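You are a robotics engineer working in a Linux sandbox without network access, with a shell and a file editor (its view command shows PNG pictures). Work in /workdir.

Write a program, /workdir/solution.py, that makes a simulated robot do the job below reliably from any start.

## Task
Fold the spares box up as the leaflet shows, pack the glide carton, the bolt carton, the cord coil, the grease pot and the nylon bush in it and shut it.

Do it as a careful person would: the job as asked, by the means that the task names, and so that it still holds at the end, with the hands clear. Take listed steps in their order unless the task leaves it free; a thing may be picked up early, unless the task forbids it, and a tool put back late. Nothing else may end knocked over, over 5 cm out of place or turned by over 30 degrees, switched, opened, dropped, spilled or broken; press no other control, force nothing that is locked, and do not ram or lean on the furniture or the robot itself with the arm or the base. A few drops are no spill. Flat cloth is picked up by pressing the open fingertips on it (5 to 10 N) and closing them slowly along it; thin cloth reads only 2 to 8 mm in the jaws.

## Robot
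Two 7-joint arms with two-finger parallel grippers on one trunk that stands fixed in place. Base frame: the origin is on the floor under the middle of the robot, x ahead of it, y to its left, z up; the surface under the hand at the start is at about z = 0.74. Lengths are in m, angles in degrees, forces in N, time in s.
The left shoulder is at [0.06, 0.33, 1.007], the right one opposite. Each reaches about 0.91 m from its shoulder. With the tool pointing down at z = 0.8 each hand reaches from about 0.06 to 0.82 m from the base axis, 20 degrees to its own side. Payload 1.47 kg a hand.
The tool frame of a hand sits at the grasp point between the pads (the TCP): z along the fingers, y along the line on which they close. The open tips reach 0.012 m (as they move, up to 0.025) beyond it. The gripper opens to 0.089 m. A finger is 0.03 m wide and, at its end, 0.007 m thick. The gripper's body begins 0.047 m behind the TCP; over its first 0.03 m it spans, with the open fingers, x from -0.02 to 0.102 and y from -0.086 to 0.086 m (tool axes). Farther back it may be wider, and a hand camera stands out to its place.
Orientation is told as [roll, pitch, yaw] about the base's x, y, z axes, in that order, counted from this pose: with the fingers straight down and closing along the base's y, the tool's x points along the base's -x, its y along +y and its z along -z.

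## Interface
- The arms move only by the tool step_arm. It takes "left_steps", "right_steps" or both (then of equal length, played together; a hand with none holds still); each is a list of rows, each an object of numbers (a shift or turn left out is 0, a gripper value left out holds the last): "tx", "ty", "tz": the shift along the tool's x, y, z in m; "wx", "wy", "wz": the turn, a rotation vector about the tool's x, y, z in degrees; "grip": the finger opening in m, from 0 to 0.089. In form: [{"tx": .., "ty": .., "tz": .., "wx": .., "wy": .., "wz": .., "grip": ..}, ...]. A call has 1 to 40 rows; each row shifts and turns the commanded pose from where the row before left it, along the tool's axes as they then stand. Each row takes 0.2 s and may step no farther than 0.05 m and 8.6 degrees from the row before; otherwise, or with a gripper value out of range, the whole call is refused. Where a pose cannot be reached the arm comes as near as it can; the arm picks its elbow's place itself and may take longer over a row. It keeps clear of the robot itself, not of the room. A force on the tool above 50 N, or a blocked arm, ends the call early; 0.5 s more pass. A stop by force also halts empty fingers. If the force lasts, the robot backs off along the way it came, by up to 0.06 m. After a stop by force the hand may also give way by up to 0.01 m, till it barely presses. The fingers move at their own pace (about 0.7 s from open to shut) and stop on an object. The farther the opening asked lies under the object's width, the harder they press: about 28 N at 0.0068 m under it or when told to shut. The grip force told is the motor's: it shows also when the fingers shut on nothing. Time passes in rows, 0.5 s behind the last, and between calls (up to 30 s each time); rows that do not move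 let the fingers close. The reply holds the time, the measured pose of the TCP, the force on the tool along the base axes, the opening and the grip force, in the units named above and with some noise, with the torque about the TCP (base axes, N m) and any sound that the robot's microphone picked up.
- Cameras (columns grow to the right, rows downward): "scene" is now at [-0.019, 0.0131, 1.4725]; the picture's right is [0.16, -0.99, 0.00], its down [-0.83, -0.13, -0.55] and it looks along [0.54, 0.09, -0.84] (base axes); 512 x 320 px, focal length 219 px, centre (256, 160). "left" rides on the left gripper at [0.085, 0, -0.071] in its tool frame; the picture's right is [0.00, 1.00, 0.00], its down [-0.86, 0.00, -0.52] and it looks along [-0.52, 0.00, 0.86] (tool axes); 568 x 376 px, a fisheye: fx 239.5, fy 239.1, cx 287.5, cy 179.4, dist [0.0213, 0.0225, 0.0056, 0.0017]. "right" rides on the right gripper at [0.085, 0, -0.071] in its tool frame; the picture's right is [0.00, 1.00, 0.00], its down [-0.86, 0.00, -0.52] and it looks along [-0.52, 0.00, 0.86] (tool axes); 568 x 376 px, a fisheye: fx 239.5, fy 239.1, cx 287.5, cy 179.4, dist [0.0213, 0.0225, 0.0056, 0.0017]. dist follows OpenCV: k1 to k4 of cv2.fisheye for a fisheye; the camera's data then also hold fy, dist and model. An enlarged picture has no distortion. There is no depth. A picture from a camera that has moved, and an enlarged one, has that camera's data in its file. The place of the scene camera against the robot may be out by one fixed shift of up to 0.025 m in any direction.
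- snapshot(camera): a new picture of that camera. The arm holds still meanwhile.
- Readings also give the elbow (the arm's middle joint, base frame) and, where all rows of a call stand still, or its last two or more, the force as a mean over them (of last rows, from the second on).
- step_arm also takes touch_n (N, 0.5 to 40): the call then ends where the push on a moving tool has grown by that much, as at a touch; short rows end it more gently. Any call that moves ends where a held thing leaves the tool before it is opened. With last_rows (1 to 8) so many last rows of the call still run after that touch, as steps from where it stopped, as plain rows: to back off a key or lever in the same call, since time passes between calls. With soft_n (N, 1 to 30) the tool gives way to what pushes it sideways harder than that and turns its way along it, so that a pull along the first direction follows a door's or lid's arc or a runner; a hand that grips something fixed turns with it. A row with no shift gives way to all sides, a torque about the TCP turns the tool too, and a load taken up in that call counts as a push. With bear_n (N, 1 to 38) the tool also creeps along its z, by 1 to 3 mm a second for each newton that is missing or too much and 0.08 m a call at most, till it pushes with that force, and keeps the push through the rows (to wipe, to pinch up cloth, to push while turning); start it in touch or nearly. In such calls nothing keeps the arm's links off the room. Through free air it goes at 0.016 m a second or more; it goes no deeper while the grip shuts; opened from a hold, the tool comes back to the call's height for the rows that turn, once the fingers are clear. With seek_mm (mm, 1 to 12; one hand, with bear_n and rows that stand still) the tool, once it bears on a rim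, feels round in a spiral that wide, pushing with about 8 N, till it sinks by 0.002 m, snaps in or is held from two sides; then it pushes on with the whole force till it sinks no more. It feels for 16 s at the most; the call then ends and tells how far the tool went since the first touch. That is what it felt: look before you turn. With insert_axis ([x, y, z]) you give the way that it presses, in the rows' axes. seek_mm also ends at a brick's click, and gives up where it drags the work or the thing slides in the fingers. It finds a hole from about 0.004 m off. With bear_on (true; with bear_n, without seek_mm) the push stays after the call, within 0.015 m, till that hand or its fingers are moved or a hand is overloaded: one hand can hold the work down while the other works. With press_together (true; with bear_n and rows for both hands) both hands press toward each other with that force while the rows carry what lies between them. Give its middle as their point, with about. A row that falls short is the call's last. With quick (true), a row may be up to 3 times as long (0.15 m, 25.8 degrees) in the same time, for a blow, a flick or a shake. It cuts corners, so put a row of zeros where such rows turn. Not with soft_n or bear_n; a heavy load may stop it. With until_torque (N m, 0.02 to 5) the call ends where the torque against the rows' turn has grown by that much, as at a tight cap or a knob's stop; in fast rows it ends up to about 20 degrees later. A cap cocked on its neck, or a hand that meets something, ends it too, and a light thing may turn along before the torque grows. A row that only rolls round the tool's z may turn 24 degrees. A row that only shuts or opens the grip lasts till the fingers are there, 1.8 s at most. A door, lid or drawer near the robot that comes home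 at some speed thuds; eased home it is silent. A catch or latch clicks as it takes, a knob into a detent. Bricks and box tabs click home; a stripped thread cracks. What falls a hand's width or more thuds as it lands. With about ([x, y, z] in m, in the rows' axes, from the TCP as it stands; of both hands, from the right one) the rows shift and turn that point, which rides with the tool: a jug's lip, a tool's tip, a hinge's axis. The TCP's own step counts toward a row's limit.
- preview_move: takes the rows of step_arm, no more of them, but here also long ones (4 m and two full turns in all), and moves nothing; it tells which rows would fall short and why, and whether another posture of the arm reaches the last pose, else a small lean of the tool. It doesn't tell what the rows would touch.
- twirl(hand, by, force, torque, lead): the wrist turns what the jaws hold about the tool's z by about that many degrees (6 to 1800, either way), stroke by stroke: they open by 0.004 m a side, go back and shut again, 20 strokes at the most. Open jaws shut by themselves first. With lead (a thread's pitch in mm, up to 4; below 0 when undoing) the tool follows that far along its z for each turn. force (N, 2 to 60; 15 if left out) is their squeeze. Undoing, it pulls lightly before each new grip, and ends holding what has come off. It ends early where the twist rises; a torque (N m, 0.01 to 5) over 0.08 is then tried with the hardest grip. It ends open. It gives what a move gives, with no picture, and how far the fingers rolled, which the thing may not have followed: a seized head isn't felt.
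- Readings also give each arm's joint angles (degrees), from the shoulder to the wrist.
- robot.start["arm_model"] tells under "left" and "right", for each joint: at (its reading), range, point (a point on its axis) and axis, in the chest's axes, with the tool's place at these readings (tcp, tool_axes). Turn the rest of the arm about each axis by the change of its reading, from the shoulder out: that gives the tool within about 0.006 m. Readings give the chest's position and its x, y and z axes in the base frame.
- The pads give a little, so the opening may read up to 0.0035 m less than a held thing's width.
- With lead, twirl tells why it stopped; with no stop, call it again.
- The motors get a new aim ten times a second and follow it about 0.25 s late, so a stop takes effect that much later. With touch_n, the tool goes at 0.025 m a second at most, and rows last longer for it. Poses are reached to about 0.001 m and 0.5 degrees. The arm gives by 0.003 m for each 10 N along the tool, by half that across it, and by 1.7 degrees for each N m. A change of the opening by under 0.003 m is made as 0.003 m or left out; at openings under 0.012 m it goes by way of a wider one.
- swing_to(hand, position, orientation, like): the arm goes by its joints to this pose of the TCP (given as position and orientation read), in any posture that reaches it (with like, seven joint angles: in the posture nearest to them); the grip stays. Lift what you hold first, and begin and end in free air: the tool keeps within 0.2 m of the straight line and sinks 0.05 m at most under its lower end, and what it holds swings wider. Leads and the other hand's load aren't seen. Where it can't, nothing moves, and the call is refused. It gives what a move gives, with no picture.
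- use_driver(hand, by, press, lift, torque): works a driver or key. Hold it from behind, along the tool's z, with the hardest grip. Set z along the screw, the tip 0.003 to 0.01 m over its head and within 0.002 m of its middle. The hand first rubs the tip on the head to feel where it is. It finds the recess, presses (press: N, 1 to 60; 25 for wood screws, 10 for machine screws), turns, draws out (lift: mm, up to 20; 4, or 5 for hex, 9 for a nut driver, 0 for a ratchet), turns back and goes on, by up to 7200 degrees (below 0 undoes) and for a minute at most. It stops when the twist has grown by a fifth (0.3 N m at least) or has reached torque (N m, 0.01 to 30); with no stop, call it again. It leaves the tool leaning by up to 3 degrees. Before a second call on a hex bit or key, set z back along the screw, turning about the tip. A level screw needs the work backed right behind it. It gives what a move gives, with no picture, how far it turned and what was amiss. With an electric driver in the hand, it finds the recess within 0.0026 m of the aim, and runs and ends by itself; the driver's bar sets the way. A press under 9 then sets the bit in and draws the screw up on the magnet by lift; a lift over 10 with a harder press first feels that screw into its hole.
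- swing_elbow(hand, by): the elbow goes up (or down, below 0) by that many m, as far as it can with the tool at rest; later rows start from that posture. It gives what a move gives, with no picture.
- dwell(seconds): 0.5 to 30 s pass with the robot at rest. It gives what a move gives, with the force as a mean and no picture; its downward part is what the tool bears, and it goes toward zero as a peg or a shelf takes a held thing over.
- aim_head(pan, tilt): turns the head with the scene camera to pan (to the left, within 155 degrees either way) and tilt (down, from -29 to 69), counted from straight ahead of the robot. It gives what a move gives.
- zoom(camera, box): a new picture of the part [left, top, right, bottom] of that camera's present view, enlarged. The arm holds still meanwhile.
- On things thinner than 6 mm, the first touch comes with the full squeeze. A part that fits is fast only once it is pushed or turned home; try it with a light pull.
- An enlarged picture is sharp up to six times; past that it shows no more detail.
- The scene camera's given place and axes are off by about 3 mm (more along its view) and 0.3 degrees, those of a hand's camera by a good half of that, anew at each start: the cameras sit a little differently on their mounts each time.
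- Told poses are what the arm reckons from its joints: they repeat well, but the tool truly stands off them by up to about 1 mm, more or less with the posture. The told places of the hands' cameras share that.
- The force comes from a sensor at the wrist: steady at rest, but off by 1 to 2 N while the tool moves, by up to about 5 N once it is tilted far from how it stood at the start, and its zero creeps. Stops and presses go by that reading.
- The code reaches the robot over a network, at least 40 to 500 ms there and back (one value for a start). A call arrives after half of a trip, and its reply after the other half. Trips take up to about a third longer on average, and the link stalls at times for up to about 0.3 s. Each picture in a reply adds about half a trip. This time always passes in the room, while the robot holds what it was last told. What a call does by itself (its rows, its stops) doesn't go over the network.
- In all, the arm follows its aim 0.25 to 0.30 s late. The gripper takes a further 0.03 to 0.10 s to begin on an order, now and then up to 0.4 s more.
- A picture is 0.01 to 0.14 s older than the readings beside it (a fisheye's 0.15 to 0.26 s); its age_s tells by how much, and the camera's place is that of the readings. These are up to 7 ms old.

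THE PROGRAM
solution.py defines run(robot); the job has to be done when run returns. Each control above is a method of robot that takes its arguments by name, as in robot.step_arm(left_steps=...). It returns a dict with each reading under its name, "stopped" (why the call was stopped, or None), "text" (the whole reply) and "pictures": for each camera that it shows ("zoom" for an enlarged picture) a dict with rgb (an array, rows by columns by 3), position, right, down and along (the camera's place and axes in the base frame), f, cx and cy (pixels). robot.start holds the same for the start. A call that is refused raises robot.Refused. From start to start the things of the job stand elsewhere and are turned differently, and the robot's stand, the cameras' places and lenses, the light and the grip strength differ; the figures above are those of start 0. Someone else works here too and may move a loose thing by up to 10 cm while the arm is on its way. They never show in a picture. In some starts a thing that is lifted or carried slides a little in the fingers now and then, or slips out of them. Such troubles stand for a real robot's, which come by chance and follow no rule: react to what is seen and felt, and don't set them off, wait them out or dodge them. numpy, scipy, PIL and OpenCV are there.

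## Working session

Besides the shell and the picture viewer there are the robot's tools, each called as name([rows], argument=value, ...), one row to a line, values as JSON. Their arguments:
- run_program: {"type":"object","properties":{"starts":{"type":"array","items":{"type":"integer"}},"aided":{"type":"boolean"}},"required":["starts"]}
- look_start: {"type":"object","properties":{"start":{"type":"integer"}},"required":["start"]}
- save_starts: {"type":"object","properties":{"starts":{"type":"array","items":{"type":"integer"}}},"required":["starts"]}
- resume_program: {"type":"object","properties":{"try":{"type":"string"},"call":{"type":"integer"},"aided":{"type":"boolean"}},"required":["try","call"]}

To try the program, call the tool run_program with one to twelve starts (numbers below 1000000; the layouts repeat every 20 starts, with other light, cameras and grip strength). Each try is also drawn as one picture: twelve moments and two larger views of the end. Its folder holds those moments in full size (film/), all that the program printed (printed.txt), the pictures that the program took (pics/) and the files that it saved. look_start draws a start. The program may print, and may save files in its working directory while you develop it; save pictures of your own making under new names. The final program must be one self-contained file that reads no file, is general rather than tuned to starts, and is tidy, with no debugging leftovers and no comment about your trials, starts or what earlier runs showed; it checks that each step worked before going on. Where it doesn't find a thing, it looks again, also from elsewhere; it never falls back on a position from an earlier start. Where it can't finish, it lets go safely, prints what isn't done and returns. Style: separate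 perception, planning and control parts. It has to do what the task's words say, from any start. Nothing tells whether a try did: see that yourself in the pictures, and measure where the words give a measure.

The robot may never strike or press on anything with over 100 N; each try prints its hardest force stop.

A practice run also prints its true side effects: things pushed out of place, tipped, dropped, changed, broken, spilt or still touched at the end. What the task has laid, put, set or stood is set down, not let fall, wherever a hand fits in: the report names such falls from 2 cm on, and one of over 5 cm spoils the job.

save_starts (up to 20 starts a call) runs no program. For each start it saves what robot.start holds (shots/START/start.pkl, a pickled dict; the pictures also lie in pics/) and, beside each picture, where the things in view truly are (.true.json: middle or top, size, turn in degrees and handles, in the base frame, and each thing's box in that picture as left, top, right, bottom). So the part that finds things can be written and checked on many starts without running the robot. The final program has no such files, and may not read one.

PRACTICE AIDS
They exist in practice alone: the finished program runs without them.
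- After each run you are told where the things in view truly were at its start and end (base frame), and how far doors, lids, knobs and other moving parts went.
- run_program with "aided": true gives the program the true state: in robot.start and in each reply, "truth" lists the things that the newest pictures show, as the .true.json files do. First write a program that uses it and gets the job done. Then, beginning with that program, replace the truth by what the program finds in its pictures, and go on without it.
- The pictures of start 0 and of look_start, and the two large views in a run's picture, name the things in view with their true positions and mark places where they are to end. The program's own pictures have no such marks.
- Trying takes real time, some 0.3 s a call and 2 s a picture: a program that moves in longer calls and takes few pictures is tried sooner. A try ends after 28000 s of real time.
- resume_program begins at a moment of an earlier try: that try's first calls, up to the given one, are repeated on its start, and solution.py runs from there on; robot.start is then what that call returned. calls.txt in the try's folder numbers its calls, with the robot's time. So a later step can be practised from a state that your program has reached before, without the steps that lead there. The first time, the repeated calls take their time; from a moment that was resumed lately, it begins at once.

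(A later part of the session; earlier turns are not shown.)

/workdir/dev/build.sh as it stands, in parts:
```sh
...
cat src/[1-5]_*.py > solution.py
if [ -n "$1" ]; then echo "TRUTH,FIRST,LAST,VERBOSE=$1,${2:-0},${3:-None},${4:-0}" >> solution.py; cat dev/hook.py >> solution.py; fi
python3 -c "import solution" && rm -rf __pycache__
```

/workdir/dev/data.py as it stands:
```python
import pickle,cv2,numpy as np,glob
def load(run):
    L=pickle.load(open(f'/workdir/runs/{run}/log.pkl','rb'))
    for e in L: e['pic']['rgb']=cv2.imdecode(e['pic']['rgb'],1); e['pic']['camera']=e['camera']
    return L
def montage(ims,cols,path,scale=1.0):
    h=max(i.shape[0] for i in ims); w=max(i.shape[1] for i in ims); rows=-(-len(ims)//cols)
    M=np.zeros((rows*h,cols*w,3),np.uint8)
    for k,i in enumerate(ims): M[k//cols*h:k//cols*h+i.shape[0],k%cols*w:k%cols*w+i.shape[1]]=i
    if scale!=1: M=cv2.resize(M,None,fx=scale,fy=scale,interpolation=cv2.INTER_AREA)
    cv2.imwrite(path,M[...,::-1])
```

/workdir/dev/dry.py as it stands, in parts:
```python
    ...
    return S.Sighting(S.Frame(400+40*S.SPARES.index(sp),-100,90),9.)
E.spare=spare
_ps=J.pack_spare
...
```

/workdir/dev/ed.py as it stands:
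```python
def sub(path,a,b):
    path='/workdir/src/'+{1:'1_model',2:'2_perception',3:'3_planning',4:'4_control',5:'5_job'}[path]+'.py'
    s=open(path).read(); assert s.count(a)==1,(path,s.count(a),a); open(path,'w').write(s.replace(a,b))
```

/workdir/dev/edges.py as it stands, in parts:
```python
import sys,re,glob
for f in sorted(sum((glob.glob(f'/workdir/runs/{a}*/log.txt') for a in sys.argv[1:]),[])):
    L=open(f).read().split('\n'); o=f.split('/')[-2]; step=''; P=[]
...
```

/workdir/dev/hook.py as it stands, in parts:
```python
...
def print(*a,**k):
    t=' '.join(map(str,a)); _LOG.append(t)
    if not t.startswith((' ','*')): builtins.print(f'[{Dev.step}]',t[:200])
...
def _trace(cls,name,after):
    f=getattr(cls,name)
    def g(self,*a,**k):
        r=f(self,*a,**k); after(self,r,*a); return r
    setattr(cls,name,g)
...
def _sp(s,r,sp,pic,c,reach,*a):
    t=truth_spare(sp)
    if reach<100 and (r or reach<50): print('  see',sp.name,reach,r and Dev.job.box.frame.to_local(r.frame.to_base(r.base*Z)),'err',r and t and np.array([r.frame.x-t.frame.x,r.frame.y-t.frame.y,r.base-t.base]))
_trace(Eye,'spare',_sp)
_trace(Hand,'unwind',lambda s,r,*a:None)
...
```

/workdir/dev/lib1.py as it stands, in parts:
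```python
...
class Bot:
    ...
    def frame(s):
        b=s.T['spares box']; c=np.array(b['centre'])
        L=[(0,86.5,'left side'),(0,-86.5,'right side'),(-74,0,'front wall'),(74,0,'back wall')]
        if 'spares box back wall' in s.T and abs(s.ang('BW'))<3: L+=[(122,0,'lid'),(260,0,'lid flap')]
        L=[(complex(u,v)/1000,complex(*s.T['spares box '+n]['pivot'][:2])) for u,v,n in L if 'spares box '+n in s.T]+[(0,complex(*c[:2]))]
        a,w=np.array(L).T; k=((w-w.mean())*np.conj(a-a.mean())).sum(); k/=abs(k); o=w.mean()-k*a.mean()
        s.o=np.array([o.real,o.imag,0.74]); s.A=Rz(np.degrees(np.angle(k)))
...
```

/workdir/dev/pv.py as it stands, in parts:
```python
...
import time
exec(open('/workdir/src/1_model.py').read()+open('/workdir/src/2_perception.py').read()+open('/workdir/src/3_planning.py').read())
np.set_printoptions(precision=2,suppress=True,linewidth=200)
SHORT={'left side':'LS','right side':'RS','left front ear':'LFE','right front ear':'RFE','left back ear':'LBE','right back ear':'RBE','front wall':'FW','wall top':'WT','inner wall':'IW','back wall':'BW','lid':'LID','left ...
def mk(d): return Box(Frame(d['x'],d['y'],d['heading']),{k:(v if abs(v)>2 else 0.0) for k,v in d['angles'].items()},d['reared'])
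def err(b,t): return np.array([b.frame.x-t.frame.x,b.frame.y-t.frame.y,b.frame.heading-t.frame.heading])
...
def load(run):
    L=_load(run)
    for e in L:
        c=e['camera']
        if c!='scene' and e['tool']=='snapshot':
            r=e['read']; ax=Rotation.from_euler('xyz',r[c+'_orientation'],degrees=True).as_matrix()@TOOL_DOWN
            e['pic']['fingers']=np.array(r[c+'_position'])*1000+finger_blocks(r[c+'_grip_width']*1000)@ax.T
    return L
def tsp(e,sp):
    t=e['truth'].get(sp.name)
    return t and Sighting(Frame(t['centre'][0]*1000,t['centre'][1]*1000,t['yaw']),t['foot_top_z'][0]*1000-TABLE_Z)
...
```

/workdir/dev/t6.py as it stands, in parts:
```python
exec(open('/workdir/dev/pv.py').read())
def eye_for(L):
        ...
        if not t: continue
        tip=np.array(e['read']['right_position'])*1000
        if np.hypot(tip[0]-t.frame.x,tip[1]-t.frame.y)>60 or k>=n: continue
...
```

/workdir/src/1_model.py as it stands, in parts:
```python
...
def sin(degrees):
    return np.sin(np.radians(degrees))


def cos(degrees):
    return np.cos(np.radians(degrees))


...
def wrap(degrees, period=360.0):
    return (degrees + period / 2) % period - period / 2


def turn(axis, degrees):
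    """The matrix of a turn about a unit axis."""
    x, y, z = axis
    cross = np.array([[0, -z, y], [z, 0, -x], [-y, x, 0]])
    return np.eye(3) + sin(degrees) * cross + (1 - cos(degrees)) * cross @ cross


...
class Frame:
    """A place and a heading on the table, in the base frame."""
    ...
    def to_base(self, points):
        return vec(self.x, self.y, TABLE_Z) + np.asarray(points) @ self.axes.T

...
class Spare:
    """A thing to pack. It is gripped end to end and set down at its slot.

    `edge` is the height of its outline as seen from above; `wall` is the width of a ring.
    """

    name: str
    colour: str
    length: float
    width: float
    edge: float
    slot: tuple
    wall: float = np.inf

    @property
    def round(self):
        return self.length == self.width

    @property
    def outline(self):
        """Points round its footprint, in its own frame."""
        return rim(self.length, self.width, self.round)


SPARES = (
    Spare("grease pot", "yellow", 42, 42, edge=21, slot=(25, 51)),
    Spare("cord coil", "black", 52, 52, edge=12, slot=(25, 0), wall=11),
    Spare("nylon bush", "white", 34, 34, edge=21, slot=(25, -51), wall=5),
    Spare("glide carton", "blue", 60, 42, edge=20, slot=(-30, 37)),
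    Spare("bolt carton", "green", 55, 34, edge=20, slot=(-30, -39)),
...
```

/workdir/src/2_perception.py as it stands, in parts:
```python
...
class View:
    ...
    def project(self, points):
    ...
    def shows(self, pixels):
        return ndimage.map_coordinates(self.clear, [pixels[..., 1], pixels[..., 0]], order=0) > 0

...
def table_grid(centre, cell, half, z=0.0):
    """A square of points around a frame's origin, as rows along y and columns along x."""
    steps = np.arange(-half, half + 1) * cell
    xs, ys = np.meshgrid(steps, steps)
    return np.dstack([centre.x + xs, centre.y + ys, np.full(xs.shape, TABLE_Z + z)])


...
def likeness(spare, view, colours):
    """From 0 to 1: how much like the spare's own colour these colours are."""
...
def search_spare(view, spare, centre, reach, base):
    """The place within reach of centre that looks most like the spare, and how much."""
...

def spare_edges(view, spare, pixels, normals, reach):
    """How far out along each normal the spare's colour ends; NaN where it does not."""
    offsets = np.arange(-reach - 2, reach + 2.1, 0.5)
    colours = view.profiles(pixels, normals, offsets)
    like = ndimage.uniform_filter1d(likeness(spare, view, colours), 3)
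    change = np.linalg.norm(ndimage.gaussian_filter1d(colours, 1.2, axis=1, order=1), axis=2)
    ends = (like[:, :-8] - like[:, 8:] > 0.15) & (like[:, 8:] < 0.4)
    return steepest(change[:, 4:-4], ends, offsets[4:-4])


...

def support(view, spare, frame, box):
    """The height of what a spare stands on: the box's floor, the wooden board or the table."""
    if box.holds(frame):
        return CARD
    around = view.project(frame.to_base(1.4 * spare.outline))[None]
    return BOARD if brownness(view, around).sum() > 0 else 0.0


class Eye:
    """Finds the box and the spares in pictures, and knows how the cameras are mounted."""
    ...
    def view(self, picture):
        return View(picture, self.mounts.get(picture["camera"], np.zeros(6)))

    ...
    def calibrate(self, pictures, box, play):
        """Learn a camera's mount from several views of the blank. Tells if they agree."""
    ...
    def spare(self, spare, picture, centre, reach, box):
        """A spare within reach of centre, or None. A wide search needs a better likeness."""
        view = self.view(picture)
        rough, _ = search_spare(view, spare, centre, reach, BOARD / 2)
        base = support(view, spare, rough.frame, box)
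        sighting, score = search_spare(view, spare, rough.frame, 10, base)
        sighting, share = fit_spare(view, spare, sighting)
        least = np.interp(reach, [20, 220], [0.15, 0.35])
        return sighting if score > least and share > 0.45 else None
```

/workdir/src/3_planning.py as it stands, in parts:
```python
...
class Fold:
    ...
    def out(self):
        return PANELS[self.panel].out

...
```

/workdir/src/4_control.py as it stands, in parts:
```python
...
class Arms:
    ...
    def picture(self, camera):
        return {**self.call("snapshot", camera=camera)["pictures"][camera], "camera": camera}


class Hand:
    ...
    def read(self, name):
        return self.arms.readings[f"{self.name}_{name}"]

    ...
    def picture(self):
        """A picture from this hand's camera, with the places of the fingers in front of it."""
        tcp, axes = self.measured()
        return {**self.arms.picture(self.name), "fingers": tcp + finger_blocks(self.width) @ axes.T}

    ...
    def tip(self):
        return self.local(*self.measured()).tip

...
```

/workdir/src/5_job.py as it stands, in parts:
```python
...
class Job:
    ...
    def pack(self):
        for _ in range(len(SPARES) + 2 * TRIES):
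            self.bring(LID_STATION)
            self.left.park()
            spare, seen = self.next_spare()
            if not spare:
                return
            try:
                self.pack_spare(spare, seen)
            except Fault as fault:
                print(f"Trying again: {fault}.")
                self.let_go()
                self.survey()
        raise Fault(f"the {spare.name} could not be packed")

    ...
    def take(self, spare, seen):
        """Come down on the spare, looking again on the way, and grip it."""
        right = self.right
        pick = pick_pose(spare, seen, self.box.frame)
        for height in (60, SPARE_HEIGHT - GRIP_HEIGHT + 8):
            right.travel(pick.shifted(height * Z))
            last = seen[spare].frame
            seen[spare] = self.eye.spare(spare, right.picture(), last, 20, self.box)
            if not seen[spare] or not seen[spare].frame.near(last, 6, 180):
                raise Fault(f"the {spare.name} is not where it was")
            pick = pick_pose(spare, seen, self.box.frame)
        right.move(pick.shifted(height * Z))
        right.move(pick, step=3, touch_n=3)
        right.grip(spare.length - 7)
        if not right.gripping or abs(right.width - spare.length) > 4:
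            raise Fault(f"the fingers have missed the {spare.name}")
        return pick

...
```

View /workdir/dev/m.png

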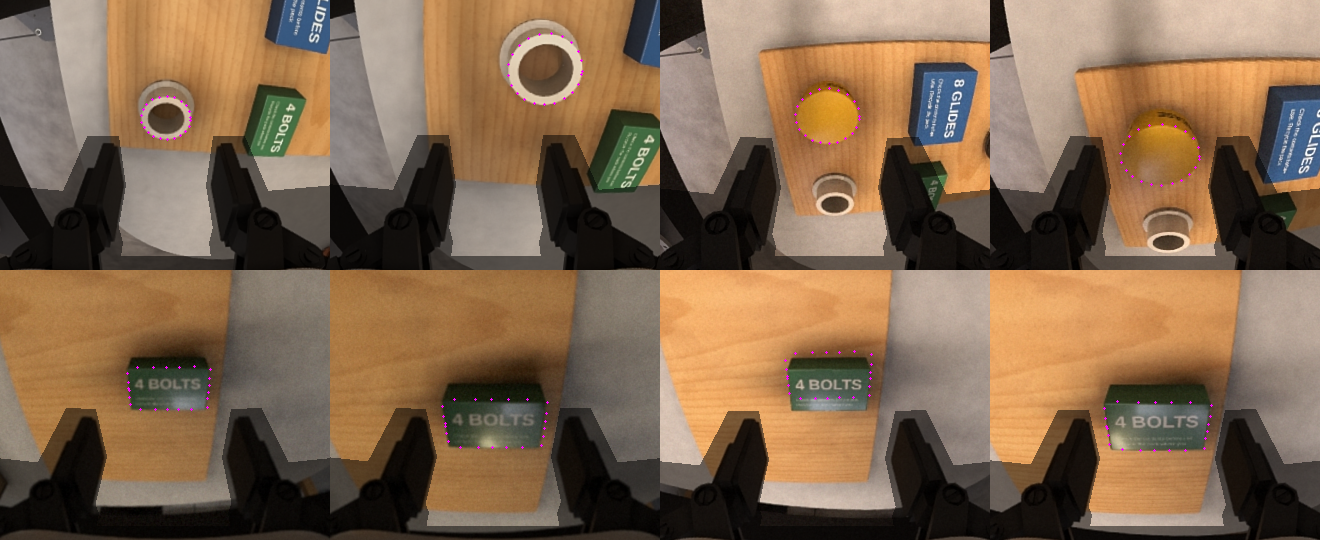

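```bash
cd /workdir && python3 - <<'E'
import re
p='src/2_perception.py'; s=open(p).read()
a=s.index('def spare_edges('); b=s.index('def support(')
s=s[:a]+'''def edge_field(view, centre, half, z):
    """For each mm of a level plane a matrix: n @ matrix @ n is 1 on an edge with normal n."""
    pixels = view.project(table_grid(centre, 1, half, z))
    colours = np.log(view.colours(pixels) + 8)
    slopes = np.stack([ndimage.gaussian_filter(colours, (0.9, 0.9, 0), order=order)
                       for order in ((0, 1, 0), (1, 0, 0))], axis=-1)
    edges = np.einsum("...ci,...cj->...ij", slopes, slopes)
    strongest = ndimage.maximum_filter(np.trace(edges, axis1=2, axis2=3), 5)
    return edges * (view.shows(pixels) / (strongest + 0.03 ** 2))[..., None, None]


def fit_spare(view, spare, sighting):
    """Match the outline of a spare's top, and the near side of its foot, to sharp edges.

    Gives the sighting and the share of the outline that the picture bears out.
    """
    centre, reach = sighting.frame, 14
    top, foot = (edge_field(view, centre, reach + 40, sighting.base + z) for z in (spare.edge, 0))
    camera = (view.position - centre.to_base(np.zeros(3)))[:2]
    window = np.arange(2 * reach + 1) + 40
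    found = []
    for heading in centre.heading + (np.zeros(1) if spare.round else np.arange(-24, 25, 1.5)):
        points = (spare.outline @ turn(Z, heading).T)[:, :2]
        along = np.roll(points, -1, axis=0) - np.roll(points, 1, axis=0)
        normals = along[:, ::-1] * (1, -1) / np.linalg.norm(along, axis=1, keepdims=True)
        near = np.sum((camera - points) * normals, axis=1) > 20
        shares = [edges[np.ix_(window + y, window + x)] @ normal @ normal
                  for edges, use in ((top, slice(None)), (foot, near))
                  for (x, y), normal in zip(np.round(points[use]).astype(int), normals[use])]
        _, share, _, (x, y) = cv2.minMaxLoc(np.mean(shares, axis=0))
        found.append((share, centre.x + x - reach, centre.y + y - reach, heading))
    share, *spot = max(found)
    return replace(sighting, frame=Frame(*spot)), share


'''+s[b:]
open(p,'w').write(s)
E
cat >> dev/pv.py <<'E'
def eye_for(L):
    E=Eye(); C=[e for e in L if e['by']=='calibrate']
    l=[e for e in C if e['camera']=='left']; r=[e for e in C if e['camera']=='right']
    E.calibrate([e['pic'] for e in l],mk(l[0]['guess']),15); E.calibrate([e['pic'] for e in r],mk(r[0]['guess']),1); return E
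E
cat > dev/t9.py <<'E'
exec(open('/workdir/dev/pv.py').read())
import collections,pickle,os
from multiprocessing import Pool
for a in sys.argv[2:]: exec(a)
def job(run):
    L=load(run); E=eye_for(L); out=[]; seen=collections.Counter(); rng=np.random.default_rng(0)
    for e in L:
        if e['by'] not in('take','find','next_spare') or e['camera']!='right': continue
        v=E.view(e['pic']); tip=np.array(e['read']['right_position'])*1000
        for sp in SPARES:
            t=tsp(e,sp)
            if not t or t.base>12: continue
            d=np.hypot(tip[0]-t.frame.x,tip[1]-t.frame.y)
            if e['by']=='take':
                if d>15: continue
                kind='low' if tip[2]<815 else 'high'
            elif e['by']=='find':
                if t.base<5 or d>200: continue
                kind='find'
            else:
                if t.base>5: continue
                kind='box'
            key=(sp.name,kind,round(t.frame.x/20),round(t.frame.y/20),len([1 for o in SPARES if tsp(e,o) and tsp(e,o).base<5]) if kind=='box' else 0); seen[key]+=1
            if seen[key]>1: continue
            r,sc=search_spare(v,sp,t.frame,20,t.base); s,sh=fit_spare(v,sp,r)
            a=rng.uniform(0,6.28); f=fit_spare(v,sp,replace(t,frame=Frame(t.frame.x+45*np.cos(a),t.frame.y+45*np.sin(a),t.frame.heading)))[1]
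            c=v.position[:2]-(t.frame.x,t.frame.y); c/=np.linalg.norm(c); er=np.array([s.frame.x-t.frame.x,s.frame.y-t.frame.y])
            out.append((sp.name,kind,run,e['call'],sc,sh,f,er@c,er@(-c[1],c[0]),0 if sp.round else wrap(s.frame.heading-t.frame.heading,180)))
    return out
import glob
runs=[os.path.basename(r) for r in sorted(glob.glob('/workdir/runs/'+sys.argv[1]+'_start*'))]
R=sum(Pool(4).map(job,runs),[]); G=collections.defaultdict(list)
for r in R: G[r[:2]].append(r[4:])
np.set_printoptions(precision=2)
for k,a in sorted(G.items()):
    a=np.array(a); print(f'{k[0][:5]} {k[1]:4} n{len(a):2} score {a[:,0].min():.2f} share {a[:,1].min():.2f}/{np.median(a[:,1]):.2f} false {a[:,2].max():.2f} toward',np.percentile(a[:,3],[0,50,100]).round(1),'side',np.abs(a[:,4]).max().round(1),'yaw',np.abs(a[:,5]).max().round(1))
for r in R:
    if np.hypot(r[7],r[8])>3.5 or r[5]<0.35: print(r[:4],np.array(r[4:]))
E
sed -i 's/edge=12, slot/edge=15, slot/' src/1_model.py; nproc; time python3 dev/t9.py 051
```

```text
2
bolt  box  n 2 score 0.74 share 0.70/0.73 false 0.37 toward [-1.3 -1.1 -0.9] side 0.5 yaw 0.0
bolt  find n 5 score 0.59 share 0.62/0.69 false 0.26 toward [-0.9 -0.1  0.4] side 2.2 yaw 1.0
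bolt  high n 2 score 0.38 share 0.64/0.66 false 0.26 toward [-1.  -0.9 -0.9] side 1.1 yaw 1.0
bolt  low  n 2 score 0.20 share 0.58/0.60 false 0.27 toward [-2.  -1.4 -0.9] side 1.1 yaw 1.0
cord  box  n11 score 0.57 share 0.45/0.52 false 0.25 toward [-0.7 -0.4  0. ] side 2.2 yaw 0.0
cord  find n 7 score 0.62 share 0.56/0.60 false 0.26 toward [-1.  -0.1  0.3] side 1.4 yaw 0.0
cord  high n 6 score 0.60 share 0.42/0.45 false 0.23 toward [2. 3. 3.] side 1.0 yaw 0.0
cord  low  n 5 score 0.43 share 0.38/0.39 false 0.19 toward [-3. -1.  4.] side 1.1 yaw 0.0
glide box  n 4 score 0.84 share 0.71/0.78 false 0.37 toward [-1.  -0.2  0. ] side 2.0 yaw 1.0
glide find n 5 score 0.81 share 0.66/0.68 false 0.37 toward [-1.3  0.   0.4] side 0.9 yaw 2.5
glide high n 3 score 0.60 share 0.65/0.68 false 0.42 toward [-2.1  0.   0.1] side 1.0 yaw 1.0
glide low  n 3 score 0.48 share 0.60/0.66 false 0.26 toward [-2.1  0.   0.1] side 1.0 yaw 2.5
greas box  n15 score 0.51 share 0.57/0.65 false 0.37 toward [-1.2  0.8  1.7] side 1.4 yaw 0.0
greas find n 5 score 0.82 share 0.45/0.46 false 0.21 toward [-5.1 -0.2  1. ] side 1.2 yaw 0.0
greas high n 5 score 0.86 share 0.46/0.54 false 0.18 toward [-1.  0.  0.] side 1.0 yaw 0.0
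greas low  n 5 score 0.52 share 0.44/0.45 false 0.15 toward [0. 0. 0.] side 1.0 yaw 0.0
nylon box  n 7 score 0.82 share 0.57/0.60 false 0.27 toward [-1.3 -1.3 -0.3] side 1.0 yaw 0.0
nylon find n 6 score 0.58 share 0.51/0.57 false 0.26 toward [-0.7  0.6  1. ] side 1.2 yaw 0.0
nylon high n 5 score 0.59 share 0.56/0.59 false 0.23 toward [-1.  0.  0.] side 1.0 yaw 0.0
nylon low  n 4 score -0.00 share 0.29/0.48 false 0.25 toward [-13.4  -1.    0. ] side 1.0 yaw 0.0
('grease pot', 'find', '051_start1', 304) [ 0.82  0.46  0.16 -5.07 -0.51  0.  ]
('cord coil', 'low', '051_start5', 333) [ 0.57  0.39  0.17  4.   -0.04  0.  ]
('nylon bush', 'low', '051_start5', 363) [ -0.     0.29   0.25 -13.39  -0.89   0.  ]
('cord coil', 'low', '051_start8', 330) [ 0.59  0.38  0.19  4.01 -0.98  0.  ]
real	0m10.390s
user	0m18.271s
sys	0m1.195s
```

```bash
cd /workdir && cat > dev/t6.py <<'E'
exec(open('/workdir/dev/pv.py').read())
ims=[]
for s,sp,c in ((1,0,304),(5,1,333),(5,1,331),(5,2,363),(8,1,330),(8,1,326)):
    L=load(f'051_start{s}'); E=eye_for(L); sp=SPARES[sp]
    e=[e for e in L if e['call']==c][0]; t=tsp(e,sp); v=E.view(e['pic']); k=4
    im=e['pic']['rgb'].copy(); im[v.clear==0]//=2; im=cv2.resize(im,None,fx=k,fy=k,interpolation=cv2.INTER_CUBIC)
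    for z,col in((sp.edge,(255,0,255)),(0,(0,255,0))):
        for p in v.project(t.frame.to_base(sp.outline[::2]+Z*(t.base+z))): cv2.circle(im,tuple(np.round((p+.5)*k-.5).astype(int).tolist()),1,col,-1)
    x,y=(v.project(t.frame.to_base(Z*18))*k).astype(int); ims.append(im[max(y-220,0):y+220,x-240:x+240])
    print(e['truth'][sp.name])
montage(ims,3,'/workdir/dev/m.png')
E
python3 dev/t6.py | cut -c1-300 | sed -n '1,2p;4p'
```

```text
{'name': 'grease pot', 'centre': [0.415, -0.044, 0.759], 'size': [0.042, 0.042, 0.021], 'yaw': -95.0, 'tilt': 0, 'foot_top_z': [0.749, 0.77]}
{'name': 'cord coil', 'centre': [0.556, -0.105, 0.758], 'size': [0.052, 0.052, 0.019], 'yaw': -95.0, 'tilt': 0, 'foot_top_z': [0.749, 0.768]}
{'name': 'nylon bush', 'centre': [0.404, -0.088, 0.759], 'size': [0.042, 0.042, 0.021], 'yaw': -93.0, 'tilt': 0, 'foot_top_z': [0.749, 0.77]}
```

View /workdir/dev/m.png

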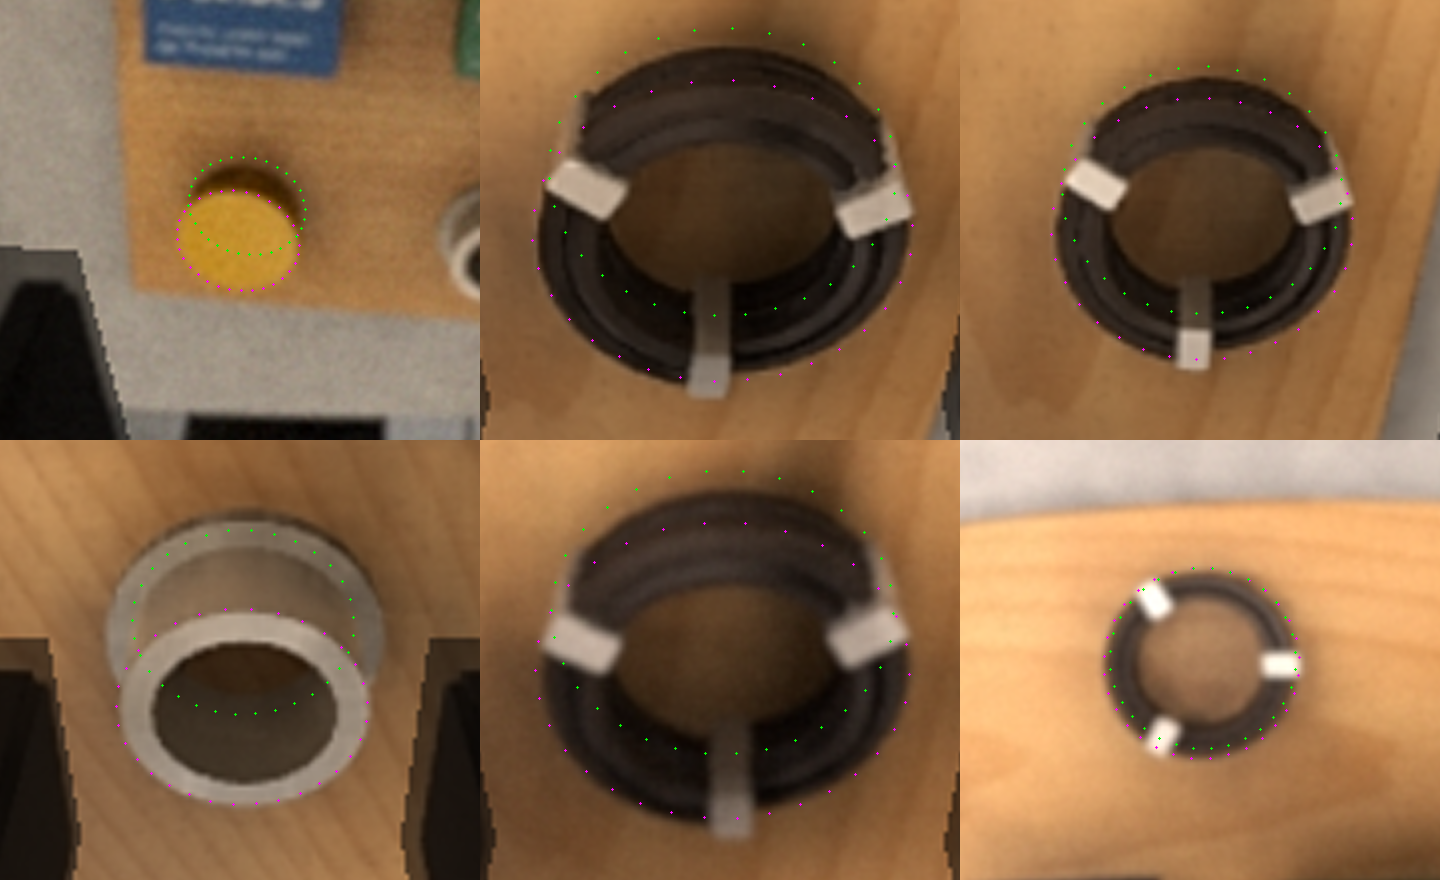

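```bash
cd /workdir && python3 - <<'E'
import sys; sys.path.insert(0,'dev')
from ed import sub
s=open('src/1_model.py').read()
a=s.index('    `edge` is the height'); b=s.index('"""',a)
s=s[:a]+"""    `edge` is the height of its outline as seen from above, `foot` the size of its foot
    against that outline, and `wall` the width of a ring.
    """+s[b:]
s=s.replace("    slot: tuple\n","    slot: tuple\n    foot: float = 1.0\n")
s=s.replace("edge=21, slot=(25, 51))","edge=21, slot=(25, 51), foot=0.9)").replace("edge=15, slot=(25, 0), wall=11","edge=15, slot=(25, 0), foot=0.86, wall=11").replace("slot=(25, -51), wall=5","slot=(25, -51), foot=1.22, wall=5")
open('src/1_model.py','w').write(s)
sub(2,'''                  for edges, use in ((top, slice(None)), (foot, near))
                  for (x, y), normal in zip(np.round(points[use]).astype(int), normals[use])]''','''                  for edges, use, size in ((top, slice(None), 1), (foot, near, spare.foot))
                  for (x, y), normal in zip(np.round(size * points[use]).astype(int), normals[use])]''')
sub(2,'''        """A spare within reach of centre, or None. A wide search needs a better likeness."""''','''        """A spare within reach of centre, or None."""''')
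sub(2,'''        least = np.interp(reach, [20, 220], [0.15, 0.35])
        return sighting if score > least and share > 0.45 else None
''','''        return sighting if score > 0.3 and share > 0.35 else None

    def spare_again(self, spare, picture, last):
        """A spare that is still where it was last seen, or None."""
        sighting, share = fit_spare(self.view(picture), spare, last)
        return sighting if share > 0.3 and sighting.frame.near(last.frame, 6, 8) else None
''')
sub(5,'''            last = seen[spare].frame
            seen[spare] = self.eye.spare(spare, right.picture(), last, 20, self.box)
            if not seen[spare] or not seen[spare].frame.near(last, 6, 180):
''','''            seen[spare] = self.eye.spare_again(spare, right.picture(), seen[spare])
            if not seen[spare]:
''')
s=open('dev/t9.py').read()
s=s.replace("s,sh=fit_spare(v,sp,r)","s,sh=fit_spare(v,sp,r if kind in('find','box') else replace(t,frame=Frame(t.frame.x+1.3,t.frame.y-0.6,t.frame.heading+1)))")
open('dev/t9.py','w').write(s)
s=open('dev/hook.py').read()
s=s.replace("_trace(Eye,'spare',_sp)","_trace(Eye,'spare',_sp); _trace(Eye,'spare_again',lambda s,r,sp,pic,last:_sp(s,r,sp,pic,None,20))")
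open('dev/hook.py','w').write(s)
s=open('dev/dry.py').read()
s=s.replace("E.spare=spare","E.spare=spare; _a=E.spare_again; E.spare_again=lambda s,sp,p,l:_a(s,sp,p,l) and l or l")
open('dev/dry.py','w').write(s)
E
python3 dev/t9.py 051
```

```text
bolt  box  n 2 score 0.74 share 0.70/0.73 false 0.37 toward [-1.3 -1.1 -0.9] side 0.5 yaw 0.0
bolt  find n 5 score 0.59 share 0.62/0.69 false 0.26 toward [-0.9 -0.1  0.4] side 2.2 yaw 1.0
bolt  high n 2 score 0.38 share 0.59/0.63 false 0.26 toward [-1.8 -1.2 -0.6] side 0.7 yaw 2.0
bolt  low  n 2 score 0.20 share 0.61/0.62 false 0.27 toward [-1.6 -1.6 -1.5] side 1.8 yaw 1.0
cord  box  n11 score 0.57 share 0.45/0.52 false 0.26 toward [-0.7 -0.4  0. ] side 2.2 yaw 0.0
cord  find n 7 score 0.62 share 0.54/0.60 false 0.25 toward [-1.  -0.1  0.3] side 1.4 yaw 0.0
cord  high n 6 score 0.60 share 0.50/0.52 false 0.23 toward [1.4 2.4 2.4] side 1.3 yaw 0.0
cord  low  n 5 score 0.43 share 0.39/0.44 false 0.19 toward [0.4 0.4 1.4] side 0.7 yaw 0.0
glide box  n 4 score 0.84 share 0.71/0.78 false 0.37 toward [-1.  -0.2  0. ] side 2.0 yaw 1.0
glide find n 5 score 0.81 share 0.66/0.68 false 0.37 toward [-1.3  0.   0.4] side 0.9 yaw 2.5
glide high n 3 score 0.60 share 0.66/0.68 false 0.42 toward [-1.8 -0.7 -0.6] side 0.7 yaw 0.5
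glide low  n 3 score 0.48 share 0.60/0.62 false 0.26 toward [-1.8 -0.7 -0.6] side 0.7 yaw 0.5
greas box  n15 score 0.51 share 0.59/0.65 false 0.37 toward [-1.2  0.8  1.7] side 1.4 yaw 0.0
greas find n 5 score 0.82 share 0.56/0.62 false 0.21 toward [-1.2 -0.2  0.2] side 1.0 yaw 0.0
greas high n 5 score 0.86 share 0.61/0.69 false 0.19 toward [-0.6 -0.6  0.4] side 1.7 yaw 0.0
greas low  n 5 score 0.52 share 0.52/0.59 false 0.16 toward [-0.6 -0.6  0.4] side 1.7 yaw 0.0
nylon box  n 7 score 0.82 share 0.66/0.68 false 0.30 toward [-1.3 -0.3 -0.3] side 1.0 yaw 0.0
nylon find n 6 score 0.58 share 0.56/0.61 false 0.25 toward [-1.7 -0.4  1. ] side 1.4 yaw 0.0
nylon high n 5 score 0.59 share 0.63/0.68 false 0.23 toward [-0.6 -0.6 -0.4] side 0.6 yaw 0.0
nylon low  n 4 score -0.00 share 0.48/0.56 false 0.25 toward [-1.6 -1.1 -0.4] side 0.6 yaw 0.0
```

```bash
cd /workdir && sed -n '/roll and lock/,$p' runs/051_start10/log.txt | cut -c1-170 | sed -n 1,60p; echo; sed -n '/roll and lock/,/back wall/p' runs/051_start2/log.txt | cut -c1-170 | sed -n 1,32p
```

```text
* roll and lock the front wall
    mv 140 R[ 41.5 -89.2  14. ] F[ 0.2 -0.1  0. ] w40.0/0N
    mv 141 R[ 41.5 -86.4  14.1] F[ 0.2 -0.   0.4] w3.0/24N
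    mv 142 R[ 41.9 -87.   14. ] F[ 0.1 -0.1  0.1] w3.0/25N
  slid R[ 41.9 -87.   14. ] F[ 0.1 -0.1  0.1] w3.0/25N
    mv 145 R[ 43.4 -86.6  17.2] F[0.4 0.5 0.9] w3.0/25N
    mv 146 L[-191.6   20.2    3.7] F[ 0.4  0.  -0.3] w0.0/21N
    mv 147 L[-179.4   20.3    2.5] F[-3.1  0.8  0. ] w0.0/20N
    mv 148 R[ 43.9 -87.6  14.2] F[ 2.7 -0.2  3.3] w3.3/25N
    mv 149 L[-81.1  20.1  78.4] F[-1.3 -0.8  0.2] w0.0/20N
    mv 150 L[-31.5  18.6  50. ] F[ 0.3 -1.2  3.9] w0.0/22N
    mv 151 L[-51.8  18.9  38.5] F[-1.  -0.9  4. ] w51.1/4N
    mv 152 L[-62.5  18.7  20. ] F[ 0.8 -0.2  3.4] w34.0/13N
    mv 155 L[-67.   19.7  10.5] F[1.8 1.5 6.5] w30.7/9N
    mv 156 L[-67.5  19.7  10.7] F[1.2 0.8 6.8] w30.7/8N
    mv 157 L[-69.7  19.9  14.3] F[0.3 1.  2.2] w30.0/12N
    mv 158 L[-67.1  19.8  12.9] F[ 0.9  1.7 10.3] w30.0/12N
    mv 159 L[-68.3  19.8  13. ] F[-0.1  1.4  4.7] w40.3/1N
    mv 160 L[-69.   20.   84.5] F[0.4 0.  0. ] w36.6/0N
    mv 162 L[-67.2  20.4  57.9] F[0.1 0.2 0.3] w0.0/22N
    mv 163 L[-67.3  20.3  53.7] F[ 0.   0.2 -0.1] w0.0/22N
    mv 164 L[-67.   20.   50.4] F[0.2 0.2 0.1] w0.0/22N
    mv 165 L[-67.   20.   46.4] F[0.  0.1 0.4] w0.0/22N
    mv 166 L[-66.9  21.2  42. ] F[-0.1  0.1  0.1] w0.0/22N
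    mv 167 L[-67.1  20.7  37.9] F[-0.2  0.1  0.3] w0.0/22N
    mv 168 L[-67.   20.6  33.7] F[-0.1  0.1  0.1] w0.0/22N
    mv 169 L[-66.7  20.5  29.7] F[0.1 0.  0. ] w0.0/22N
    mv 170 L[-67.6  20.2  26.2] F[ 0.1 -0.1  0. ] w0.0/22N
  push False L[-67.6  20.2  26.2] F[ 0.1 -0.1  0. ] w0.0/22N
    mv 171 L[-67.   20.7  65.8] F[ 0.   0.  -0.1] w0.0/22N
    mv 173 R[ 42.7 -85.9  13.9] F[-0.8  0.1  2.7] w3.0/24N
    mv 174 R[ 42.  -86.5  13.8] F[ 0.1 -0.1  2.9] w3.0/25N
  slid R[ 42.  -86.5  13.8] F[ 0.1 -0.1  2.9] w3.0/25N
    mv 175 R[ 42.2 -86.5  12.5] F[ 0.3  0.4 -0.1] w24.1/0N
  grip (24,) R[ 42.2 -86.5  12.5] F[ 0.3  0.4 -0.1] w24.1/0N
  swing left [14.7, 0, 0, 110, 0, 70, 101.5] [14.6, -6.6, 3.0, 117.7, 0.6, 68.9, 107.3]
  [179 560s] (420.3,183.6,0.3) LS73 RS81 LFE99 RFE95 LBE96 RBE103 FW91 ag0.72
     truth (420.0,185.3,-0.1) LS80 RS78 LFE95 RFE96 LBE96 RBE101 FW46 WT51 IW18
    mv 181 L[ 0.8 89.7 24.3] F[-0.2  0.   0. ] w40.0/0N
    mv 182 L[ 1.3 86.7 24.7] F[ 0.3  0.1 -0.1] w3.0/25N
    mv 183 L[ 0.8 86.3 24.7] F[-0.1  0.1 -0.1] w3.0/25N
  slid L[ 0.8 86.3 24.7] F[-0.1  0.1 -0.1] w3.0/25N
    mv 184 L[ 0.8 86.2 24.4] F[-0.3 -0.1 -0.1] w24.1/0N
  grip (24,) L[ 0.8 86.2 24.4] F[-0.3 -0.1 -0.1] w24.1/0N
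  [187 584s] (459.5,179.0,-0.2) LS73 RS81 LFE99 RFE95 LBE96 RBE103 FW91 ag0.69
     truth (459.3,179.6,-0.4) LS80 RS78 LFE95 RFE95 LBE96 RBE101 FW46 WT51 IW18
    mv 190 R[ 42.6 -88.6  12. ] F[0.1 0.  0.4] w40.0/0N
    mv 191 R[ 42.5 -86.1  11.9] F[-0.2  0.2  0.4] w3.0/25N
    mv 192 R[ 42.2 -86.6  12.2] F[ 0.  -0.1  0.3] w3.0/24N
  slid R[ 42.2 -86.6  12.2] F[ 0.  -0.1  0.3] w3.0/24N
    mv 195 R[ 44.4 -85.9  15.5] F[0.  0.1 0.8] w3.0/25N
    mv 196 L[-193.2   19.     3.3] F[ 0.1 -0.1  0. ] w0.0/23N
    mv 197 L[-178.4   19.8    3.9] F[ 0.  -0.2 -0.2] w0.0/23N
    mv 198 R[ 43.  -86.1  12.1] F[1.  0.5 3.2] w3.0/25N
    mv 199 L[-81.4  19.8  79. ] F[-0.1 -0.3  0.1] w0.0/23N
    mv 200 L[-34.   19.7  48.2] F[-0.3  0.5  1.3] w0.0/22N
    mv 203 L[-54.   19.2  38.3] F[-1.  -2.4  4.6] w49.6/1N
    mv 204 L[-61.6  19.1  23.4] F[ 3.  -0.1 10. ] w33.7/17N
    mv 205 L[-65.1  19.6  11.3] F[ 1.5 -1.3  5.5] w30.0/11N
    mv 206 L[-66.2  19.3  11.6] F[0.8 0.1 6.9] w30.0/11N

* roll and lock the front wall
    mv 142 R[ 42.1 -88.8  13.2] F[ 0.1 -0.2  0.1] w40.0/0N
    mv 143 R[ 42.4 -85.7  13.6] F[ 0.1 -0.2 -0.2] w2.8/25N
    mv 144 R[ 42.7 -86.1  13.1] F[ 0.  -0.2  0. ] w2.8/25N
  slid R[ 42.7 -86.1  13.1] F[ 0.  -0.2  0. ] w2.8/25N
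    mv 147 R[ 44.4 -86.7  16.3] F[ 0.3 -0.6  0.1] w2.8/25N
    mv 148 L[-192.2   19.1    4.3] F[ 0.  -0.5  0. ] w0.0/22N
    mv 149 L[-179.5   20.     3.6] F[-3.1  0.8  0.1] w0.0/22N
    mv 150 R[ 44.5 -87.5  13. ] F[ 3.1 -1.   1.6] w2.8/24N
    mv 151 L[-81.3  20.4  79.5] F[-1.2 -0.8 -0.1] w0.0/22N
    mv 152 L[-31.8  18.9  51.3] F[-0.1 -0.9  4.2] w0.0/22N
    mv 153 L[-53.2  19.9  38.4] F[-1.2 -0.4 -0.1] w48.8/3N
    mv 155 L[-65.1  19.4  19.9] F[ 1.5 -0.5  0.5] w23.2/3N
    mv 156 L[-67.   19.4  10.2] F[ 2.7 -0.8  1.4] w20.0/16N
    mv 157 L[-69.8  19.2   9.9] F[-0.8 -0.2  4.4] w9.2/23N
    mv 158 L[-69.9  20.4  14. ] F[-2.2  0.4 -4. ] w9.2/23N
    mv 159 L[-69.1  19.5   9.9] F[-3.4  0.5  0.8] w9.2/23N
    mv 160 L[-68.3  19.6  12.3] F[-0.1 -0.6 -0.2] w36.4/0N
    mv 161 L[-68.6  19.8  85.2] F[-0.3 -0.1 -0.3] w36.4/0N
    mv 163 L[-67.   19.6  57.5] F[-0.3  0.1  0.1] w0.0/21N
    mv 164 L[-66.8  19.7  53.4] F[0.  0.3 0.2] w0.0/21N
   165 ['heard: click, click']
    mv 165 L[-66.4  19.7  51.8] F[-1.   0.1  4.3] w0.0/22N
    mv 166 L[-65.4  19.7  51.3] F[-3.1  0.5 13.3] w0.0/22N
    mv 167 L[-65.   19.5  50.7] F[-5.6  2.1 21. ] w0.0/22N
    mv 168 L[-64.9  19.5  50.5] F[-7.6  3.1 26.4] w0.0/21N
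  push True L[-64.9  19.5  50.5] F[-7.6  3.1 26.4] w0.0/21N
    mv 169 L[-66.7  19.9  80.2] F[-0.2  0.4  0. ] w0.0/20N
    mv 171 R[ 42.5 -85.   14.8] F[-0.2 -0.3 -0.5] w2.8/25N
    mv 172 R[ 42.3 -85.   16. ] F[ 0.1 -0.1 -0.3] w2.8/25N
  slid R[ 42.3 -85.   16. ] F[ 0.1 -0.1 -0.3] w2.8/25N
    mv 173 R[ 42.3 -85.1  15.6] F[0. 0. 0.] w24.0/0N
```

```bash
cd /workdir && grep -v '   mv' runs/051_start10/log.txt | sed -n '/right ears/,/roll and lock/p' | cut -c1-150; sed -n '138,156p' runs/051_start10/calls.txt | cut -c1-150; ls runs/051_start10/film; for s in 8 5 11 1 2 10; do echo $s; sed -n '/roll and lock/,/back wall/p' runs/051_start$s/log.txt | sed -n 10,13p;  grep -v '   mv' runs/051_start$s/log.txt | grep -B1 'roll and lock the front wall$' | head -1; done; cat > dev/t6.py <<'E'
exec(open('/workdir/dev/pv.py').read())
ims=[]
for s in (10,2):
    L=load(f'051_start{s}')
    for e in [e for e in L if 'roll' in e['step']][:2]:
        print(s,e['call'],e['by'],e['box'] and {SHORT[k]:round(v,1) for k,v in e['box']['angles'].items() if abs(v)>.5}, e['box'] and err(mk(e['guess']),mk(e['box'])))
        ims.append(e['pic']['rgb'])
montage(ims,2,'/workdir/dev/m.png')
E
python3 dev/t6.py
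```

```text
* fold in the right ears
  [108 351s] (460.6,179.4,0.1) LS73 RS81 RFE95 RBE103 ag0.68
     truth (460.8,180.9,-0.1) LS79 RS78 RFE96 RBE101
* fold in the left ears
  [137 439s] (460.3,179.0,0.1) LS73 RS81 LFE99 RFE95 LBE96 RBE103 ag0.75
     truth (460.0,179.7,0.1) LS80 RS78 LFE95 RFE95 LBE96 RBE101
* roll and lock the front wall
138 444.8 s step_arm
139 447.6 s step_arm
140 452.2 s step_arm
141 454.1 s step_arm
142 456.3 s step_arm
143 460.6 s step_arm
144 461.1 s snapshot
145 464.6 s step_arm
146 466.6 s step_arm
147 469.0 s step_arm
148 471.6 s step_arm
149 478.5 s step_arm
150 484.7 s step_arm
151 490.9 s step_arm
152 495.6 s step_arm
153 497.3 s step_arm
154 499.5 s step_arm
155 505.0 s step_arm
156 511.6 s step_arm
00_0s.png
01_19s.png
02_62s.png
03_88s.png
04_168s.png
05_209s.png
06_331s.png
07_416s.png
08_575s.png
09_712s.png
10_928s.png
11_983s.png
8
    mv 151 L[-81.7  19.   78.4] F[-1.6 -0.9  0.2] w0.0/22N
    mv 152 L[-32.   18.5  49.5] F[-0.2 -0.8  3.9] w0.0/22N
    mv 153 L[-53.2  19.4  36.8] F[-2.2  1.4  4.3] w49.3/3N
    mv 156 L[-65.1  19.6  18.8] F[ 1.9 -1.6 -0.1] w22.4/3N
     truth (460.0,179.5,0.2) LS78 RS78 LFE93 RFE93 LBE97 RBE94
5
    mv 154 L[-82.5  20.2  79.4] F[-1.7 -1.   0.5] w0.0/20N
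    mv 155 L[-32.7  19.5  50.9] F[-1.1 -1.   3.1] w0.0/20N
    mv 156 L[-53.5  20.5  38.8] F[-1.1 -0.9  2.1] w48.4/0N
    mv 158 L[-64.9  19.9  19.9] F[ 0.  -0.5  0.3] w22.4/2N
     truth (458.8,176.6,0.3) LS79 RS78 LFE96 RFE94 LBE98 RBE98
11
    mv 150 L[-81.5  20.1  78.9] F[-1.4 -0.9  0.1] w0.0/22N
    mv 151 L[-32.   19.3  50.8] F[ 0.1 -2.1  4. ] w0.0/22N
    mv 152 L[-53.4  20.4  37.9] F[-1.3 -0.9  0.8] w49.5/3N
    mv 153 L[-64.   19.9  20.7] F[-1.   0.5  4.8] w23.2/3N
     truth (458.8,180.4,-0.3) LS79 RS78 LFE94 RFE95 LBE96 RBE97
1
    mv 152 L[-81.5  20.3  78.9] F[-1.7 -0.1  0.5] w0.0/23N
    mv 153 L[-32.2  18.6  50.3] F[-0.8 -1.5  3.9] w0.0/22N
    mv 154 L[-53.3  19.9  37.6] F[-2.   1.3 -0.3] w48.7/3N
    mv 155 L[-64.3  19.   20.2] F[-2.7  0.2  5. ] w22.4/4N
     truth (457.8,178.2,0.3) LS80 RS77 LFE93 RFE94 LBE95 RBE97
2
    mv 151 L[-81.3  20.4  79.5] F[-1.2 -0.8 -0.1] w0.0/22N
    mv 152 L[-31.8  18.9  51.3] F[-0.1 -0.9  4.2] w0.0/22N
    mv 153 L[-53.2  19.9  38.4] F[-1.2 -0.4 -0.1] w48.8/3N
    mv 155 L[-65.1  19.4  19.9] F[ 1.5 -0.5  0.5] w23.2/3N
     truth (457.0,179.3,-0.1) LS80 RS76 LFE97 RFE95 LBE98 RBE98
10
    mv 149 L[-81.1  20.1  78.4] F[-1.3 -0.8  0.2] w0.0/20N
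    mv 150 L[-31.5  18.6  50. ] F[ 0.3 -1.2  3.9] w0.0/22N
    mv 151 L[-51.8  18.9  38.5] F[-1.  -0.9  4. ] w51.1/4N
    mv 152 L[-62.5  18.7  20. ] F[ 0.8 -0.2  3.4] w34.0/13N
     truth (460.0,179.7,0.1) LS80 RS78 LFE95 RFE95 LBE96 RBE101
10 144 confirm {'LS': 79.4, 'LFE': 95.0, 'LBE': 96.2, 'RS': 90.2, 'RFE': 95.4, 'RBE': 101.1} [ 0.37  0.38 -0.33]
10 179 survey {'FW': 46.5, 'WT': 50.7, 'IW': 18.2, 'LS': 79.5, 'LFE': 95.0, 'LBE': 96.1, 'RS': 78.4, 'RFE': 95.5, 'RBE': 101.0} [-0.   -0.27  0.06]
2 146 confirm {'LS': 79.7, 'LFE': 96.7, 'LBE': 97.5, 'RS': 89.8, 'RFE': 94.7, 'RBE': 97.9} [-0.65 -0.37  0.4 ]
2 177 survey {'FW': 89.4, 'WT': 89.3, 'IW': 89.9, 'LS': 89.2, 'LFE': 89.6, 'LBE': 97.3, 'RS': 89.8, 'RFE': 89.6, 'RBE': 97.8} [ 0.   -1.4   0.16]
```

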